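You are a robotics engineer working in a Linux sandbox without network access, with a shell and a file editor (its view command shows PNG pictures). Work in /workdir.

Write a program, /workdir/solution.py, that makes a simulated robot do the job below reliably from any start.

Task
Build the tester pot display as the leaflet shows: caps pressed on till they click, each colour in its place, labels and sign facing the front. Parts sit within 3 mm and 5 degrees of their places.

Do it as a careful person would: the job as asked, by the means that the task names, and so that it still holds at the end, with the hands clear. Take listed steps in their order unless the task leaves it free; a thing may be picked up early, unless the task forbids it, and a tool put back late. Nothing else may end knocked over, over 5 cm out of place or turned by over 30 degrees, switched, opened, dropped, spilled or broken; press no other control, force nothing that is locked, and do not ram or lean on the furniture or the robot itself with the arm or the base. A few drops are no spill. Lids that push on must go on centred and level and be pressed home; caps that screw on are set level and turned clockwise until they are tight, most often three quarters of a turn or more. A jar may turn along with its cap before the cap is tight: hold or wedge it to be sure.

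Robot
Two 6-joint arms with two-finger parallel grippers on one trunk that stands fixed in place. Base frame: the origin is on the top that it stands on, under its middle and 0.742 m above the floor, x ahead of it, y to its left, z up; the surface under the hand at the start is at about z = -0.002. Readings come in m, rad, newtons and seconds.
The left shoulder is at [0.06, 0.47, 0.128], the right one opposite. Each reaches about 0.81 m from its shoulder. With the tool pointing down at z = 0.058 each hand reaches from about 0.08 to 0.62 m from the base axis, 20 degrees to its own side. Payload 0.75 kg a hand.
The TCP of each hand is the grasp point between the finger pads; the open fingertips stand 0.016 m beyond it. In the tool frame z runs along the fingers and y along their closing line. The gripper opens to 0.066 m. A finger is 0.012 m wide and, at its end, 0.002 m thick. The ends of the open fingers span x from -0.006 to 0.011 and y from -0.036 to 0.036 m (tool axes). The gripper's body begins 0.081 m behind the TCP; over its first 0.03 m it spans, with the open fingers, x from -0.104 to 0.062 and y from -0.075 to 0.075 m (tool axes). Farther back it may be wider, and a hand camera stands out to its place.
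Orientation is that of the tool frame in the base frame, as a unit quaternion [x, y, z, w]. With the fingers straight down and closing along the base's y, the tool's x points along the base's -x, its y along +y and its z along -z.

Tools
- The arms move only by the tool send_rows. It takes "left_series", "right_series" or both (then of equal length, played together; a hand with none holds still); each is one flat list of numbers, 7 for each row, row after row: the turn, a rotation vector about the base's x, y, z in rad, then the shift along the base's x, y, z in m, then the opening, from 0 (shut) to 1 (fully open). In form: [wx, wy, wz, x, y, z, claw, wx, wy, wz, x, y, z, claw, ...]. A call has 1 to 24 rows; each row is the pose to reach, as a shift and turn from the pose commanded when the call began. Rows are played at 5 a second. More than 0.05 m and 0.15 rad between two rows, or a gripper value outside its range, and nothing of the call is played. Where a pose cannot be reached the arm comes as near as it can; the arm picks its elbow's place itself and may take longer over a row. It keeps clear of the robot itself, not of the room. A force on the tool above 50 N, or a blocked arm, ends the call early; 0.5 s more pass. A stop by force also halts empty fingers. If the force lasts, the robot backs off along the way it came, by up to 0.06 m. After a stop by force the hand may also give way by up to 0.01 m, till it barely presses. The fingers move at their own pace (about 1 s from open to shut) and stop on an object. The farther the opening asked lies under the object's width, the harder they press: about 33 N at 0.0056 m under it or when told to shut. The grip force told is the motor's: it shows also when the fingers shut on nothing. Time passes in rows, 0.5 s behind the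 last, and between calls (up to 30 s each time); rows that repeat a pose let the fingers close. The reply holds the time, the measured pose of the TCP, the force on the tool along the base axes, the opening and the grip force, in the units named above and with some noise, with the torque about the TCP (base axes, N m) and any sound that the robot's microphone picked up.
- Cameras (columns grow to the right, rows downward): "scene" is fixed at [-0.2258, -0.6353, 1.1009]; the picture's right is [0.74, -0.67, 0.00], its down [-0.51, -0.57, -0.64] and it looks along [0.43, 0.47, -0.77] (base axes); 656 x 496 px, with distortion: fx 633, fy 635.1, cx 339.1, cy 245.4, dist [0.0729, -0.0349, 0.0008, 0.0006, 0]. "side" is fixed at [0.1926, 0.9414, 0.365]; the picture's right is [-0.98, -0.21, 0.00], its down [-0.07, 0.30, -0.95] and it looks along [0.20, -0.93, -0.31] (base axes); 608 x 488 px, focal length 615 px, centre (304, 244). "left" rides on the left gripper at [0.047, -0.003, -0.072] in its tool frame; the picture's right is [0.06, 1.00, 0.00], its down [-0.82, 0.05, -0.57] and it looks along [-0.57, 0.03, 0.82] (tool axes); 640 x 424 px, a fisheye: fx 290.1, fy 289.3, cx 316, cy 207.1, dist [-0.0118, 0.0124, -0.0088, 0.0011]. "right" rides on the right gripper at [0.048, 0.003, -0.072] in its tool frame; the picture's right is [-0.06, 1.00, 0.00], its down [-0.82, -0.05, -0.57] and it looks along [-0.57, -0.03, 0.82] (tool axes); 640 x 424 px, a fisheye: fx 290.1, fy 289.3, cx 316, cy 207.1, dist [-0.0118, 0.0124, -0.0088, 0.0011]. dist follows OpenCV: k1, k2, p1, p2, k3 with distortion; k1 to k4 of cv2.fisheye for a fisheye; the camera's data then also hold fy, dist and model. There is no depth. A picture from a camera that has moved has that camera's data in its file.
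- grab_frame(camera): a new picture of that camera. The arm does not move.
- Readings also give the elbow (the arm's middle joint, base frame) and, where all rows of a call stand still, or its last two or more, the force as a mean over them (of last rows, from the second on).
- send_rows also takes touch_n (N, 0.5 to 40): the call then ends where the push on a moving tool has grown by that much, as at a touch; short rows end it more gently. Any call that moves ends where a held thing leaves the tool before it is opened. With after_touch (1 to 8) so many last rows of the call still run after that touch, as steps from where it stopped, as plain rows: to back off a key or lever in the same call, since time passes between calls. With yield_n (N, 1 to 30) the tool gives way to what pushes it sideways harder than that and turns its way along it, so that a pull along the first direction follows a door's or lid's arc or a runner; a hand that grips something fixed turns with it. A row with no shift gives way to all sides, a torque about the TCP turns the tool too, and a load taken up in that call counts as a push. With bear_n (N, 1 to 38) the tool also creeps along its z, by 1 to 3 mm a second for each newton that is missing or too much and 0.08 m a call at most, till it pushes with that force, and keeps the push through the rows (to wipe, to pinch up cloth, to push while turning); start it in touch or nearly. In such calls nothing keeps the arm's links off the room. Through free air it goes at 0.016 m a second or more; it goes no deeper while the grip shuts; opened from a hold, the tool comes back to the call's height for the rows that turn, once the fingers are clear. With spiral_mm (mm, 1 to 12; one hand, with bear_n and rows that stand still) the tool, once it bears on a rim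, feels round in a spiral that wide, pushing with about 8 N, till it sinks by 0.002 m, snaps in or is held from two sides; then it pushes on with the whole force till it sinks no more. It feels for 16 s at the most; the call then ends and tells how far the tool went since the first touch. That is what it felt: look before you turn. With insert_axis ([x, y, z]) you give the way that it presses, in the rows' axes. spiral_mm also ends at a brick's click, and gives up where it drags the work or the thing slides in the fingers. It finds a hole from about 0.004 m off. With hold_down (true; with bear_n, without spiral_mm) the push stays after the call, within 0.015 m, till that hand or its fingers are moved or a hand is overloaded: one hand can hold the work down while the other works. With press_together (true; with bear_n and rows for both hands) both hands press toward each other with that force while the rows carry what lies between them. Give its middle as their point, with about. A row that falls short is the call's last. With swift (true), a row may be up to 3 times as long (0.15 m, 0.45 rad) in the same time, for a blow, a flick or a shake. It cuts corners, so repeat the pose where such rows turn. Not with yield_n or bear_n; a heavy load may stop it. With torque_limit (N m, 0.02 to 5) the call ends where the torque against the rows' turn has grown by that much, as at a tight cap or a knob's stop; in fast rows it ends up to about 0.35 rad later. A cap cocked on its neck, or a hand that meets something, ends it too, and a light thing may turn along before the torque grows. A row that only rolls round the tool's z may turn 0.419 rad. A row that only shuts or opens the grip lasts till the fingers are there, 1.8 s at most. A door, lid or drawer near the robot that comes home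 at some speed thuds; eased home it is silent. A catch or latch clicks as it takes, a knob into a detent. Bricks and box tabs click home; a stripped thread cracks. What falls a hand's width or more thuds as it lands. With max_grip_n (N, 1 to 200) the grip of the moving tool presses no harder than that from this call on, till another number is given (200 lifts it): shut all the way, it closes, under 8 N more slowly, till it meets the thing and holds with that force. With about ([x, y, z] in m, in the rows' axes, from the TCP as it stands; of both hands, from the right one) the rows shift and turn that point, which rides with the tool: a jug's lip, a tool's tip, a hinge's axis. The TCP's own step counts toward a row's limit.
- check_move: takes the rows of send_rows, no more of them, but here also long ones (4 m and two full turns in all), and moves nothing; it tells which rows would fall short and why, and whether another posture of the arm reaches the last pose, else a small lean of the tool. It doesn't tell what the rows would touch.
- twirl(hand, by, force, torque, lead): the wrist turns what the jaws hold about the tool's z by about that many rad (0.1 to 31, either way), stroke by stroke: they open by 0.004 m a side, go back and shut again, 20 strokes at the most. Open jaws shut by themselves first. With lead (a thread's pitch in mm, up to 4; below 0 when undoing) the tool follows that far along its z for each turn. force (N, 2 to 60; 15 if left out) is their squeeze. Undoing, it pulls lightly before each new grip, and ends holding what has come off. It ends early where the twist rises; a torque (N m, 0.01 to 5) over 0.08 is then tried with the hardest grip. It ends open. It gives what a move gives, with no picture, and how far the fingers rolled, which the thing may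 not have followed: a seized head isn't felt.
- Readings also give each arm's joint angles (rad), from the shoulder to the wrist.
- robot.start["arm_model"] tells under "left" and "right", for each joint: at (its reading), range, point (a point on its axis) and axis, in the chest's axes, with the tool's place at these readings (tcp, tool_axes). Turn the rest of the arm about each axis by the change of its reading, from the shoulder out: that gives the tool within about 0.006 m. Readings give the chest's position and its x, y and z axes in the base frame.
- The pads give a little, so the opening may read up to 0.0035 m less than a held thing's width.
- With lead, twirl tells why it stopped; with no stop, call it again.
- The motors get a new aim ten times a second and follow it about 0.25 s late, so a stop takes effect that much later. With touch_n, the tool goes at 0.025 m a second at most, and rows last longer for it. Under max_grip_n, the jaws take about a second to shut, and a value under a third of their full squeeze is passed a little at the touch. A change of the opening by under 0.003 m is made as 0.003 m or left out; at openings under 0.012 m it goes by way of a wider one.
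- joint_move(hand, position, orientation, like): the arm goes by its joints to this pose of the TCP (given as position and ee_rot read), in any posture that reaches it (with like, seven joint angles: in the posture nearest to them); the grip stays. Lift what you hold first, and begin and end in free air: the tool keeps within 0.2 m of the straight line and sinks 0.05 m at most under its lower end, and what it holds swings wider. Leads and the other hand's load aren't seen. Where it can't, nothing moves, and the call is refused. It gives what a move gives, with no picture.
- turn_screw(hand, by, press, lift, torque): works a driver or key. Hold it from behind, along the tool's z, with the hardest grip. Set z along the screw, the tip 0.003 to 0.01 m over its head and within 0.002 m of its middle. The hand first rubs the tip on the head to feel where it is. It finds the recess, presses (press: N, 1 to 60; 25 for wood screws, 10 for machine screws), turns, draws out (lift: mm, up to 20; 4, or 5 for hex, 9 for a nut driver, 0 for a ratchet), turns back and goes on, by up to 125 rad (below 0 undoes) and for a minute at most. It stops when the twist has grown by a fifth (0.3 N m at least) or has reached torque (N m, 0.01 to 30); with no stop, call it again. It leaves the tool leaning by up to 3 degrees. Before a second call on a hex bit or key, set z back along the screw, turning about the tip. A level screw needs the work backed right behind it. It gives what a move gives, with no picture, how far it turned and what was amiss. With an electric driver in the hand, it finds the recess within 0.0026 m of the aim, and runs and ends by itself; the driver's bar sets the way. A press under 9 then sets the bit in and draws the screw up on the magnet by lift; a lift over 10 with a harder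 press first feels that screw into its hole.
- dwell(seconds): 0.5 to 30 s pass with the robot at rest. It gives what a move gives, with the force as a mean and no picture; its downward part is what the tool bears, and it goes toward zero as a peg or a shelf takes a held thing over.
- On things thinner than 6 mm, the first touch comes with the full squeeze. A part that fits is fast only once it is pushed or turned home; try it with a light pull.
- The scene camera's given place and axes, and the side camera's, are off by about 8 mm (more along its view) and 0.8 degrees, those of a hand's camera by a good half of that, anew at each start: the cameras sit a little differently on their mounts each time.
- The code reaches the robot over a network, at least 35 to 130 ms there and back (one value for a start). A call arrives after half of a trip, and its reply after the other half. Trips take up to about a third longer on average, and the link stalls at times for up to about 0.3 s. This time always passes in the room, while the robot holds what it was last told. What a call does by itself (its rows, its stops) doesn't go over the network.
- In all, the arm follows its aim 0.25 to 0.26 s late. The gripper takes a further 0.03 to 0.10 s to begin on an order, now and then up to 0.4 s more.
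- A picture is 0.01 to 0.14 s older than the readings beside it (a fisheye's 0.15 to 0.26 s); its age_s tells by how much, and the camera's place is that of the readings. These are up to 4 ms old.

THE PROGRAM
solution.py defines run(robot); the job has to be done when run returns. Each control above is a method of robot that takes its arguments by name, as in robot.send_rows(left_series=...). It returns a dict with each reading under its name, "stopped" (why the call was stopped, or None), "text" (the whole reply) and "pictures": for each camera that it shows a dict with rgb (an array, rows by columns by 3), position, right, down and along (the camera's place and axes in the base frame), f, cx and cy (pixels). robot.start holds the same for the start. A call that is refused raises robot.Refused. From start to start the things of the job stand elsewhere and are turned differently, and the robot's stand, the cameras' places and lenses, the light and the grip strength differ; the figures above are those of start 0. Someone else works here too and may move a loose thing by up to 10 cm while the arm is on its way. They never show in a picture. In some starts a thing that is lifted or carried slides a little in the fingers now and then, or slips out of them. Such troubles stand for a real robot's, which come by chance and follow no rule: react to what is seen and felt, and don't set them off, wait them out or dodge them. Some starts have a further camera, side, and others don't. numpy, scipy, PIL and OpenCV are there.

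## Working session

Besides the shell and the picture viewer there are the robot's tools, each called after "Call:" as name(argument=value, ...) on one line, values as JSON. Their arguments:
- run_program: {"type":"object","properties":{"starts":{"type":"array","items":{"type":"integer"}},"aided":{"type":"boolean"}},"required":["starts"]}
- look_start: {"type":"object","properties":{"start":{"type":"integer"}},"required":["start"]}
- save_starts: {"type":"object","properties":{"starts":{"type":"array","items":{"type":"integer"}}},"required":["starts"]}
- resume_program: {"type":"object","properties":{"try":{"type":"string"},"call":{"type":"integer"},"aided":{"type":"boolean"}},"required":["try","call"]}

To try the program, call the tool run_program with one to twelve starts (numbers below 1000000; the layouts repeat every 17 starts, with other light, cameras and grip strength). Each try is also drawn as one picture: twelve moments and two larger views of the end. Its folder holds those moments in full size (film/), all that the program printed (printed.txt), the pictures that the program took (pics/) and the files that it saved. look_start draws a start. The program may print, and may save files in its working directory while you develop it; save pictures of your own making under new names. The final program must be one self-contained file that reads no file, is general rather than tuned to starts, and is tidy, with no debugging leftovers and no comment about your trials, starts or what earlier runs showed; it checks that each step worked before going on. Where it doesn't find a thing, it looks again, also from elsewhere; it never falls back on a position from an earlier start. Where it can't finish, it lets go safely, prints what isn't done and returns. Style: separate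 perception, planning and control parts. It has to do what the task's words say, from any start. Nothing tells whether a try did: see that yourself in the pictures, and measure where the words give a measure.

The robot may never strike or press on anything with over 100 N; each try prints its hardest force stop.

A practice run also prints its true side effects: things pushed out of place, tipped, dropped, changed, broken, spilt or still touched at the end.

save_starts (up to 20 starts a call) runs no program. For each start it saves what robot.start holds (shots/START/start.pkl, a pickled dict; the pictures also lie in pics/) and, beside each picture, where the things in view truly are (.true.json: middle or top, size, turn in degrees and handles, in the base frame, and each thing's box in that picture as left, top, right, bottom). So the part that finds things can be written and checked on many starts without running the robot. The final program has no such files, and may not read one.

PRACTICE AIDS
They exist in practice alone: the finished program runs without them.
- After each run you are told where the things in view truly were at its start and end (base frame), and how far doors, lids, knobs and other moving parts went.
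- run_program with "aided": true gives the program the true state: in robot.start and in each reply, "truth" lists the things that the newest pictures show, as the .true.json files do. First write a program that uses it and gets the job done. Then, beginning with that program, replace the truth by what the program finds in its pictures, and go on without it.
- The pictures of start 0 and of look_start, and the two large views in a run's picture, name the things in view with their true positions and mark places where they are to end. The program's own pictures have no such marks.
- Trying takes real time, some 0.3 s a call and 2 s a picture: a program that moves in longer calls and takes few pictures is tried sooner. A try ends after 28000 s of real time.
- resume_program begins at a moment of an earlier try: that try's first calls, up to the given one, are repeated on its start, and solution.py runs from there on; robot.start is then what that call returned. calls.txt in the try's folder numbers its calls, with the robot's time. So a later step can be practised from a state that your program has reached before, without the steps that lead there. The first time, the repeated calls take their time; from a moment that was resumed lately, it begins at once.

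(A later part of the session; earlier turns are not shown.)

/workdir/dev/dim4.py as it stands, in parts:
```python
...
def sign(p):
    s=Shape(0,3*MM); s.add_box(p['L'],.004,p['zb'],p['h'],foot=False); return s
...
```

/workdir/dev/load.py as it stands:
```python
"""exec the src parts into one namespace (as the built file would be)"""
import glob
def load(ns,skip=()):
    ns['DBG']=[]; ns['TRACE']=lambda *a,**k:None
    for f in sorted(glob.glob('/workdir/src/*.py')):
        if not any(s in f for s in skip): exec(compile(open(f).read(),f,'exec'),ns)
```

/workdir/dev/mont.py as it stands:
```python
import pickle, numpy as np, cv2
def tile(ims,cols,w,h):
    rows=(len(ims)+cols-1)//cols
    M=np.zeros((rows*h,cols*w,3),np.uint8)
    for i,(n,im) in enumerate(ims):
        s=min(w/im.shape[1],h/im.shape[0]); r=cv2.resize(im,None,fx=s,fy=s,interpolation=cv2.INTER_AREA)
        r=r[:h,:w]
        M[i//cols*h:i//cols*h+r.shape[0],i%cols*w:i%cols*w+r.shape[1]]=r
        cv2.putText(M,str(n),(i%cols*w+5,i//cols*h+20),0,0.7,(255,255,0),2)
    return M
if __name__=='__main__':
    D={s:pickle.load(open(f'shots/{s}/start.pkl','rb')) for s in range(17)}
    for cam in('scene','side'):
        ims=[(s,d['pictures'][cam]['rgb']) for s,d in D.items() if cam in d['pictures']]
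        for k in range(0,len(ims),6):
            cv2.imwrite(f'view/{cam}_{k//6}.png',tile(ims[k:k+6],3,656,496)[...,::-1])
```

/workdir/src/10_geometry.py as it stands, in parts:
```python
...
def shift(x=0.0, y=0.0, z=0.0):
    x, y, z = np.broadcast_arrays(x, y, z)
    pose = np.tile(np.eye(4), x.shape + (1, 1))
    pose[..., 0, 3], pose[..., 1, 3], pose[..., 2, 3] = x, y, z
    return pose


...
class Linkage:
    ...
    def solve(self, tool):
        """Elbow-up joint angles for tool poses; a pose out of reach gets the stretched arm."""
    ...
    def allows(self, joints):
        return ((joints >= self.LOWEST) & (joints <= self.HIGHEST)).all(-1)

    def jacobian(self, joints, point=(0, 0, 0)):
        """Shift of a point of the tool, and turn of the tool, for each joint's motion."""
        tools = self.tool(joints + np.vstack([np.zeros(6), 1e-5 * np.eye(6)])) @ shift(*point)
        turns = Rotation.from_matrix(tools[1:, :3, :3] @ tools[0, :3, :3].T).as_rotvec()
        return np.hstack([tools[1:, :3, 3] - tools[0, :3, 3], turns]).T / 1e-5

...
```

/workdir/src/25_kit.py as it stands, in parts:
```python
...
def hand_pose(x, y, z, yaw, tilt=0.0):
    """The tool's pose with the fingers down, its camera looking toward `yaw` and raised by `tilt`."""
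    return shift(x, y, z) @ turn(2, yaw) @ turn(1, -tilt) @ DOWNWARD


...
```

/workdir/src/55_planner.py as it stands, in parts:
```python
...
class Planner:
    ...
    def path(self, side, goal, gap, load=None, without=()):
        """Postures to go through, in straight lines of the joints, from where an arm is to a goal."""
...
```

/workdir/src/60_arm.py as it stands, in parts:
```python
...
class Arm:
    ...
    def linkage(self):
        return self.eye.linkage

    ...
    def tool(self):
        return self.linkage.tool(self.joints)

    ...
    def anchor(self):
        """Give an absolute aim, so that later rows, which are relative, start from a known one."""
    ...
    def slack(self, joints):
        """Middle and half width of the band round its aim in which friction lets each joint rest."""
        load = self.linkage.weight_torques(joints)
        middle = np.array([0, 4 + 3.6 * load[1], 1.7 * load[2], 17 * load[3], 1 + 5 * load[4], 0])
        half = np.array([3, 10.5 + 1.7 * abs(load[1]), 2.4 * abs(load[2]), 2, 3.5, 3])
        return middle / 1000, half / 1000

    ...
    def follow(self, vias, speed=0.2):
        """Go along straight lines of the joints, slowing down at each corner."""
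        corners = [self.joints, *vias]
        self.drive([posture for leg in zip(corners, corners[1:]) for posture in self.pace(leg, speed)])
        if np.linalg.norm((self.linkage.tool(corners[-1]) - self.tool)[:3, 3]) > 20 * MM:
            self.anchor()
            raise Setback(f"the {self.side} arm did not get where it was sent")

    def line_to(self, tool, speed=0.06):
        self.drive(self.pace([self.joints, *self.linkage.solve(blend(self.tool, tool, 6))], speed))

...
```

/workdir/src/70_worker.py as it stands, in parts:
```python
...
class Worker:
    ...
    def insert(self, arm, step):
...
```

Call:
run_program(starts=[0], aided=true)

```text
start 0: the program ran to its end; ended at 170 s after 154 calls; force stops 0; side effects: show red is still touched; picture: runs/018_start0/film.png
truly, at the start (base frame, m): display base middle [0.322, 0.086, 0.011], turned -98.0 degrees; short post middle [0.143, -0.366, 0.036], turned 31.0 degrees; short post middle [0.473, -0.057, 0.036], turned 98.0 degrees; long post middle [0.355, -0.324, 0.069], turned -112.0 degrees; long post middle [0.411, -0.346, 0.069], turned -112.0 degrees; long shelf middle [0.324, -0.128, 0.003], turned 170.0 degrees; short shelf middle [0.303, -0.21, 0.003], turned -8.0 degrees; sign arch middle [0.545, 0.35, 0.046], turned -100.0 degrees; header sign middle [0.621, -0.274, 0.038], turned -107.0 degrees; red tester pot middle [0.41, 0.379, 0.024], turned 64.0 degrees; orange tester pot middle [0.49, 0.446, 0.024], turned -126.0 degrees; yellow tester pot middle [0.177, 0.186, 0.024], turned -88.0 degrees; green tester pot middle [0.407, 0.455, 0.024], turned -134.0 degrees; teal tester pot middle [0.293, 0.471, 0.024], turned -67.0 degrees; blue tester pot middle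 [0.518, 0.142, 0.024], turned -165.0 degrees; purple tester pot middle [0.226, 0.288, 0.024], turned -66.0 degrees
truly, at the end (base frame, m): display base middle [0.322, 0.086, 0.011], turned -98.0 degrees; short post middle [0.143, -0.366, 0.036], turned 31.0 degrees; short post middle [0.473, -0.057, 0.036], turned 98.0 degrees; long post middle [0.355, -0.324, 0.069], turned -112.0 degrees; long post middle [0.411, -0.346, 0.069], turned -112.0 degrees; long shelf middle [0.324, -0.128, 0.003], turned 170.0 degrees; short shelf middle [0.303, -0.21, 0.003], turned -8.0 degrees; sign arch middle [0.545, 0.35, 0.046], turned -100.0 degrees; header sign middle [0.621, -0.274, 0.038], turned -107.0 degrees; red tester pot middle [0.408, 0.414, 0.024], turned 63.0 degrees; orange tester pot middle [0.49, 0.446, 0.024], turned -126.0 degrees; yellow tester pot middle [0.177, 0.186, 0.024], turned -88.0 degrees; green tester pot middle [0.407, 0.455, 0.024], turned -134.0 degrees; teal tester pot middle [0.293, 0.471, 0.024], turned -67.0 degrees; blue tester pot middle [0.518, 0.142, 0.024], turned -165.0 degrees; purple tester pot middle [0.226, 0.288, 0.024], turned -66.0 degrees
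3.3   2.8   3.4   2.7   2.9   3.0
    y   1.4   2.0   3.6   3.8   4.5   5.6   6.2   6.4   8.6   8.7   9.7  10.4  10.4  12.6  13.9  15.3  16.4  17.2
    z  -0.1  -0.1   0.1   0.1  -0.1  -0.1  -0.9  -0.9  -1.4  -1.4  -1.7  -2.6  -2.6  -4.4  -4.7  -6.4  -7.4  -8.3
    b   0.0   0.0   0.0   0.0   0.0   0.0   1.8   1.8   3.8   3.8   3.8   7.5   7.5   9.3  11.3  15.2  13.2  15.2
    c   0.0   0.0   0.0   0.0   0.0   0.0  -0.0  -0.0  -0.0  -0.0  -0.0  -0.0  -0.0  -0.0  -0.0   0.0   2.0   2.0
y+1 one row
    x   0.4   1.4   1.4   0.9   0.9   0.6   0.5   0.6   0.7   0.1   0.6   0.3   0.0   0.0   0.0  -0.5   0.0   0.2
    y   0.4   2.9   2.9   3.5   5.0   5.4   7.0   7.2   8.7   9.8  11.1  11.8  12.6  13.6  14.5  15.6  16.4  16.6
    z   0.0  -0.4  -0.4  -1.1  -2.0  -2.0  -2.8  -2.3  -2.2  -2.0  -1.9  -1.7  -2.1  -2.1  -1.4  -1.5  -1.5  -1.5
    b  -2.0   0.0   0.0   2.0   3.8   3.8   5.7   3.8   3.8   5.7   5.7   4.0   4.0   4.0   4.0   5.7   5.8   5.8
    c  -0.0  -2.0  -2.0  -2.0  -2.0  -2.0   0.0  -0.0  -0.0   0.0   0.0   0.0   0.0   0.0   0.0   0.0  -2.0  -2.0
z-2
    x  -0.8  -0.5  -0.2  -0.2  -0.1   0.2   0.7   1.4   0.4   0.8   1.3   1.1   1.5   1.6   1.2   1.3   1.4   0.9
    y   1.0   1.3   1.2   1.3   1.4   1.4   1.4   1.0   2.4   2.3   2.2   2.2   2.0   2.1   2.0   2.2   2.2   2.0
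    z  -1.2  -2.5  -3.5  -4.0  -5.0  -6.3  -7.1  -7.8 -10.5 -11.0 -11.0 -12.8 -13.9 -14.6 -15.7 -16.9 -18.2 -20.5
    b   0.0  -1.8  -5.5  -7.5  -9.5 -11.3 -15.2 -19.0 -17.0 -19.0 -22.7 -26.5 -28.5 -30.2 -30.2 -32.2 -34.2 -34.2
    c   0.0   0.0   0.0   0.0   2.0   0.0   0.0   0.0   0.0   0.0   0.0   0.0   0.0   0.0   0.0   0.0   0.0   0.0
z-2 touch
    x   0.2  -0.4  -0.3   0.1  -0.1   0.5   0.2   0.3   0.2   0.3   0.3  -0.4
    y   0.1   0.2   0.2   0.1   0.2   0.0  -0.4   0.0  -0.3  -0.1  -0.5   0.2
    z  -2.6  -4.2  -7.1  -8.5 -10.1 -12.0 -14.0 -15.7 -17.5 -19.7 -21.7 -25.3
    b   2.0   2.0   2.0   2.0   0.0   2.0   2.0   2.0   0.0   0.0   0.0   2.0
    c   0.0   0.0   0.0   0.0   0.0   0.0   0.0   0.0   0.0   0.0   0.0   0.0
y+5
    x   0.8  -0.5  -0.4  -0.4  -1.3  -1.6  -2.2  -1.6  -2.1  -1.9  -0.4  -0.4  -0.7  -0.7
    y   3.9   9.4  15.4  19.4  25.0  29.0  33.7  38.4  43.3  47.6  53.1  58.0  62.8  66.8
    z  -1.1  -4.2  -6.5  -8.0 -10.4 -12.5 -10.9  -9.7  -9.9  -9.7  -9.0  -8.3  -8.4  -8.2
    b   2.0   9.5  15.2  19.2  24.9  30.9  25.2  25.2  23.2  23.2  23.4  21.6  23.4  21.6
    c   2.0   2.0   2.0   2.0   2.0   2.0  -2.0  -2.0  -2.0  -2.0  -2.0  -0.0  -2.0  -2.0
```

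```bash
cd /workdir; head -37 runs/018_start0/printed.txt
```

```text
dwell
    x  -0.2  -0.2  -0.2  -0.2  -0.2  -0.2  -0.2  -0.2
    y   0.3   0.3   0.3   0.3   0.3   0.3   0.3   0.3
    z  -0.1  -0.1  -0.1  -0.1  -0.1  -0.1  -0.1  -0.1
    b  -1.0  -1.0  -1.0  -1.0  -1.0  -1.0  -1.0  -1.0
    c   0.1   0.1   0.1   0.1   0.1   0.1   0.1   0.1
zero2
    x   0.0   0.0   0.0   0.0   0.0   0.0   0.0   0.0   0.0   0.0   0.0   0.0   0.0   0.0
    y   0.0   0.0   0.0   0.0   0.0   0.0   0.0   0.0   0.0   0.0   0.1   0.1   0.1   0.1
    z   0.0   0.0   0.0   0.0   0.0   0.0   0.0   0.0   0.0   0.0   0.0   0.0   0.0   0.0
    b   0.0   0.0   0.0   0.0   0.0   0.0   0.0   0.0   0.0   0.0   0.0   0.0   0.0   0.0
    c   0.0   0.0   0.0   0.0   0.0   0.0   0.0   0.0   0.0   0.0   0.0   0.0   0.0   0.0
zero20
    x   0.0   0.0   0.0   0.0   0.0
    y   0.0   0.0   0.0   0.0   0.0
    z   0.0   0.0   0.0   0.0   0.0
    b   0.0   0.0   0.0   0.0   0.0
    c   0.0   0.0   0.0   0.0   0.0
alt .2
    x   0.0   0.0   0.0  -0.2  -0.2   0.2   0.2   0.2   0.2  -0.2  -0.2  -0.2  -0.2  -0.2
    y   0.0   0.0   0.0   0.0   0.0   0.5   0.5   0.5   0.5   0.6   0.6   0.6   0.6   0.6
    z   0.0   0.0   0.0  -0.5  -0.5  -0.1  -0.1   0.2   0.1  -0.5  -0.6  -0.6  -0.6  -0.4
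    b   0.0   0.0   0.0   0.0   0.0   0.0   0.0   0.0   0.0   0.0   0.0   0.0   0.0   0.0
    c   0.0   0.0   0.0   0.0   0.0   0.0   0.0   0.0   0.0   0.0   0.0   0.0   0.0   0.0
roll
    x  -0.1  -0.1   0.0   0.0  -0.3  -0.4  -0.2  -0.8  -1.6  -1.5  -1.2  -0.8  -0.5  -0.5
    y   0.2   0.2   0.3   0.4   1.1   1.0   0.1  -0.5   0.2   0.3   0.4   0.2   0.1   0.1
    z   0.0   0.0   0.0   0.0   0.2   0.2   0.2   0.1   0.1   0.1   0.1   0.5   0.5   0.5
    b  -2.6  -2.7  -3.4  -3.6  -2.3  -2.5  -4.6  -2.3   0.9   0.8   0.6  -3.4  -3.6  -3.7
    c  14.5  29.1  55.7  74.1  94.5 112.9 137.2 149.4 173.7 189.8 210.2 232.2 254.6 270.5
x+1
    x   0.0   0.0   0.9   1.8   2.7   4.2   4.2   5.8   6.4   7.5   8.5   9.5  11.2  12.0  12.9  13.8  14.3  15.5
    y   0.0   0.9   0.6   0.8   0.5   0.1   0.1  -0.6  -0.4  -0.3  -0.2  -0.4  -1.0  -0.9  -0.9  -0.9  -0.4  -0.2
    z   0.0   0.0   1.0   2.1   3.5   4.9   4.9   6.8   7.0   8.2   9.0   9.6   9.2   9.1   9.0   9.7   9.7   9.7
    b   0.0  -0.1  -0.0  -1.8  -5.8  -9.5  -9.5 -13.3 -13.3 -17.0 -18.8 -18.8 -18.8 -18.8 -18.8 -18.8 -18.8 -18.8
    c   0.0   2.2   0.2   2.2   4.2   2.2   2.2   2.2   2.2   2.2   2.2   2.2   2.2   2.2   2.2   2.2   2.2   2.2
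y+1
```

```bash
cd /workdir && cat > solution.py <<'E'
import sys; sys.path.insert(0,'/workdir/dev')
from pt import *
class A2(Arm):
    gain=0; centre=0; bias=np.zeros(6); dead=6e-4
    def lead(self, postures, share=0.95):
        aims, aim, last = [], self.aim, self.joints
        for posture in postures:
            middle, half = self.slack(posture); middle=middle+self.bias
            move = posture - last
            moving = np.abs(move) > self.dead
            wanted = posture - middle + share * half * np.sign(move)
            ahead = wanted if self.gain else np.where(move > 0, np.maximum(wanted, aim + move / 2), np.minimum(wanted, aim + move / 2))
            idle = np.clip(aim, last-middle-self.centre*half, last-middle+self.centre*half) if self.centre and len(postures)==1 else aim
            aim, last = np.where(moving, ahead, idle), np.where(moving, posture, last)
            self.way=np.where(moving,np.sign(move),self.way if len(aims) else 0)
            aims.append(aim)
        self.want=last
        return aims
    def play(self,aims,**k):
        q0=self.joints; super().play(aims,**k); q=self.joints; middle,half=self.slack(q)
        off=q-self.aim-middle-self.bias
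        moved=np.abs(q-q0)>1.5e-3
        way=np.where(np.abs(q-q0)>.02,self.way,np.sign(q-q0))
        err=np.where(moved,off+way*half*.95,off-np.clip(off,-half*.95,half*.95))
        err=np.where(~moved&(self.way!=0),q-self.want,err)
        self.bias=np.clip(self.bias+self.gain*err,-.012,.012)
    def nudge(self,tool,tiltw,lam):
        now=self.tool; e=np.r_[(tool-now)[:3,3],Rotation.from_matrix(tool[:3,:3]@now[:3,:3].T).as_rotvec()]
        w=np.array([1,1,.5,tiltw,tiltw,.08]); J=self.linkage.jacobian(self.joints)*w[:,None]
        step=np.linalg.solve(J.T@J+np.diag(np.square(lam)),J.T@(e*w))
        self.play(self.lead([self.joints+step]))
def run(robot):
    a=A2(robot,'left'); a.anchor(); a.way=np.zeros(6)
    cfg={'A':(0,0,6e-4,.2,[0]*6),'B':(.7,0,6e-4,.2,[0]*6),'C':(.7,.3,1e-3,.2,[0]*6),'D':(.7,.3,1e-3,.04,[.03,.06,.1,.02,.02,.005]),'E':(.4,.5,1e-3,.04,[.03,.06,.1,.02,.02,.005]),'F':(0,.3,1e-3,.04,[.03,.06,.1,.02,.02,.005])}
    out={k:[] for k in cfg}; rng=np.random.default_rng(int(robot.start['left_position'][0]*1e4))
    for i in range(9):
      for k,(a.gain,a.centre,a.dead,tw,lam) in cfg.items():
        while 1:
            r,b=rng.uniform(.3,.5),rng.uniform(-1.1,-.6); T=hand_pose(.06+r*np.cos(b),.47+r*np.sin(b),.19,b+rng.uniform(-1,1),rng.uniform(0,.5))
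            if a.linkage.allows(a.linkage.solve(T)): break
        if a.gain==0: a.bias=np.zeros(6)
        a.follow([a.linkage.solve(shift(z=.02)@T)]); a.line_to(T); E=[]
        def rec(T): now=a.tool; E.append(np.r_[(now-T)[:3,3]*1e3,np.degrees(Rotation.from_matrix(T[:3,:3]@now[:3,:3].T).as_rotvec())])
        rec(T)
        for n in range(3): a.nudge(T,tw,lam); rec(T)
        for n in range(4): T=shift(z=-.004)@T; a.nudge(T,tw,lam); rec(T)
        out[k].append(E)
    pickle.dump(out,open('out.pkl','wb'))
E
```

```text
(no output)
```

Call:
run_program(starts=[0,3], aided=true)

```text
start 0: the program ran to its end; ended at 508 s after 487 calls; force stops 0; side effects: none; picture: runs/019_start0/film.png
truly, at the start (base frame, m): display base middle [0.322, 0.086, 0.011], turned -98.0 degrees; short post middle [0.143, -0.366, 0.036], turned 31.0 degrees; short post middle [0.473, -0.057, 0.036], turned 98.0 degrees; long post middle [0.355, -0.324, 0.069], turned -112.0 degrees; long post middle [0.411, -0.346, 0.069], turned -112.0 degrees; long shelf middle [0.324, -0.128, 0.003], turned 170.0 degrees; short shelf middle [0.303, -0.21, 0.003], turned -8.0 degrees; sign arch middle [0.545, 0.35, 0.046], turned -100.0 degrees; header sign middle [0.621, -0.274, 0.038], turned -107.0 degrees; red tester pot middle [0.41, 0.379, 0.024], turned 64.0 degrees; orange tester pot middle [0.49, 0.446, 0.024], turned -126.0 degrees; yellow tester pot middle [0.177, 0.186, 0.024], turned -88.0 degrees; green tester pot middle [0.407, 0.455, 0.024], turned -134.0 degrees; teal tester pot middle [0.293, 0.471, 0.024], turned -67.0 degrees; blue tester pot middle [0.518, 0.142, 0.024], turned -165.0 degrees; purple tester pot middle [0.226, 0.288,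 0.024], turned -66.0 degrees
truly, at the end (base frame, m): display base middle [0.322, 0.086, 0.011], turned -98.0 degrees; short post middle [0.143, -0.366, 0.036], turned 31.0 degrees; short post middle [0.473, -0.057, 0.036], turned 98.0 degrees; long post middle [0.355, -0.324, 0.069], turned -112.0 degrees; long post middle [0.411, -0.346, 0.069], turned -112.0 degrees; long shelf middle [0.324, -0.128, 0.003], turned 170.0 degrees; short shelf middle [0.303, -0.21, 0.003], turned -8.0 degrees; sign arch middle [0.545, 0.35, 0.046], turned -100.0 degrees; header sign middle [0.621, -0.274, 0.038], turned -107.0 degrees; red tester pot middle [0.41, 0.379, 0.024], turned 64.0 degrees; orange tester pot middle [0.49, 0.446, 0.024], turned -126.0 degrees; yellow tester pot middle [0.177, 0.186, 0.024], turned -88.0 degrees; green tester pot middle [0.407, 0.455, 0.024], turned -134.0 degrees; teal tester pot middle [0.293, 0.471, 0.024], turned -67.0 degrees; blue tester pot middle [0.518, 0.142, 0.024], turned -165.0 degrees; purple tester pot middle [0.226, 0.288, 0.024], turned -66.0 degrees

start 3: the program ran to its end; ended at 562 s after 487 calls; force stops 0; side effects: none; picture: runs/019_start3/film.png
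truly, at the start (base frame, m): display base middle [0.314, -0.048, 0.004], turned -177.0 degrees; short post middle [0.346, -0.474, 0.03], turned 70.0 degrees; short post middle [0.498, -0.223, 0.03], turned 19.0 degrees; long post middle [0.402, -0.4, 0.062], turned -91.0 degrees; long post middle [0.462, -0.402, 0.062], turned -91.0 degrees; long shelf middle [0.335, -0.23, -0.004], turned 11.0 degrees; short shelf middle [0.334, -0.318, -0.004], turned 5.0 degrees; sign arch middle [0.478, 0.279, 0.039], turned -86.0 degrees; header sign middle [0.589, -0.336, 0.031], turned -99.0 degrees; red tester pot middle [0.321, 0.255, 0.017], turned -41.0 degrees; orange tester pot middle [0.396, 0.366, 0.017], turned -113.0 degrees; yellow tester pot middle [0.153, 0.096, 0.017], turned 119.0 degrees; green tester pot middle [0.304, 0.358, 0.017], turned -15.0 degrees; teal tester pot middle [0.175, 0.347, 0.017], turned -77.0 degrees; blue tester pot middle [0.464, 0.126, 0.017], turned 49.0 degrees; purple tester pot middle [0.189, 0.269, 0.017], turned -67.0 degrees
truly, at the end (base frame, m): display base middle [0.314, -0.048, 0.004], turned -177.0 degrees; short post middle [0.346, -0.474, 0.03], turned 70.0 degrees; short post middle [0.498, -0.223, 0.03], turned 19.0 degrees; long post middle [0.402, -0.4, 0.062], turned -91.0 degrees; long post middle [0.462, -0.402, 0.062], turned -91.0 degrees; long shelf middle [0.335, -0.23, -0.004], turned 11.0 degrees; short shelf middle [0.334, -0.318, -0.004], turned 5.0 degrees; sign arch middle [0.478, 0.279, 0.039], turned -86.0 degrees; header sign middle [0.589, -0.336, 0.031], turned -99.0 degrees; red tester pot middle [0.321, 0.255, 0.017], turned -41.0 degrees; orange tester pot middle [0.396, 0.366, 0.017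], turned -113.0 degrees; yellow tester pot middle [0.153, 0.096, 0.017], turned 119.0 degrees; green tester pot middle [0.304, 0.358, 0.017], turned -15.0 degrees; teal tester pot middle [0.175, 0.347, 0.017], turned -77.0 degrees; blue tester pot middle [0.464, 0.126, 0.017], turned 49.0 degrees; purple tester pot middle [0.189, 0.269, 0.017], turned -67.0 degrees
```

```bash
cd /workdir; cat > dev/sv.py <<'E'
import pickle,glob,sys,numpy as np
np.set_printoptions(precision=1,floatmode='fixed',linewidth=200)
O=[pickle.load(open(f,'rb')) for f in glob.glob(f'/workdir/runs/{sys.argv[1]}_*/out.pkl')]
for k in O[0]:
    E=np.concatenate([o[k] for o in O]); r=lambda v:np.sqrt((v**2).mean(0))
    print(k,'xy',r(np.hypot(E[...,0],E[...,1])),'z',r(E[...,2]),'tilt',r(np.hypot(E[...,3],E[...,4])),'yaw',r(E[...,5]))
E
python dev/sv.py 019
```

```text
A xy [1.2 0.9 0.9 1.2 1.2 1.2 1.0 1.2] z [1.6 1.6 1.3 1.1 0.9 0.9 0.8 1.3] tilt [0.2 0.2 0.3 0.3 0.2 0.2 0.2 0.2] yaw [0.2 0.1 0.1 0.2 0.2 0.2 0.2 0.1]
B xy [0.8 0.9 1.0 0.7 1.2 0.8 0.9 0.8] z [0.7 0.9 0.8 0.5 1.5 0.9 1.9 1.0] tilt [0.2 0.2 0.2 0.2 0.2 0.2 0.3 0.3] yaw [0.2 0.2 0.2 0.2 0.2 0.2 0.2 0.2]
C xy [0.9 0.8 0.9 1.1 0.9 0.7 0.7 0.8] z [1.4 0.7 0.9 1.4 1.0 0.7 0.8 0.8] tilt [0.2 0.2 0.2 0.4 0.3 0.2 0.2 0.2] yaw [0.2 0.2 0.2 0.2 0.2 0.2 0.2 0.2]
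D xy [1.1 0.7 0.7 0.7 1.1 0.9 0.8 0.6] z [1.1 0.7 0.5 1.3 1.5 1.0 1.1 1.0] tilt [0.2 0.2 0.2 0.3 0.4 0.9 1.1 1.5] yaw [0.2 0.2 0.2 0.2 0.2 0.2 0.2 0.2]
E xy [1.0 1.0 0.7 0.6 1.0 0.7 0.7 0.7] z [1.0 0.9 0.7 0.9 1.3 1.1 1.2 1.0] tilt [0.2 0.3 0.3 0.3 0.5 0.9 1.2 1.5] yaw [0.2 0.1 0.2 0.1 0.2 0.2 0.1 0.2]
F xy [1.1 0.8 0.9 0.8 2.0 1.1 1.1 1.0] z [1.0 0.8 0.8 0.6 1.1 1.2 1.2 1.1] tilt [0.2 0.4 0.6 0.5 0.3 0.5 0.6 0.8] yaw [0.2 0.1 0.2 0.2 0.1 0.1 0.1 0.2]
```

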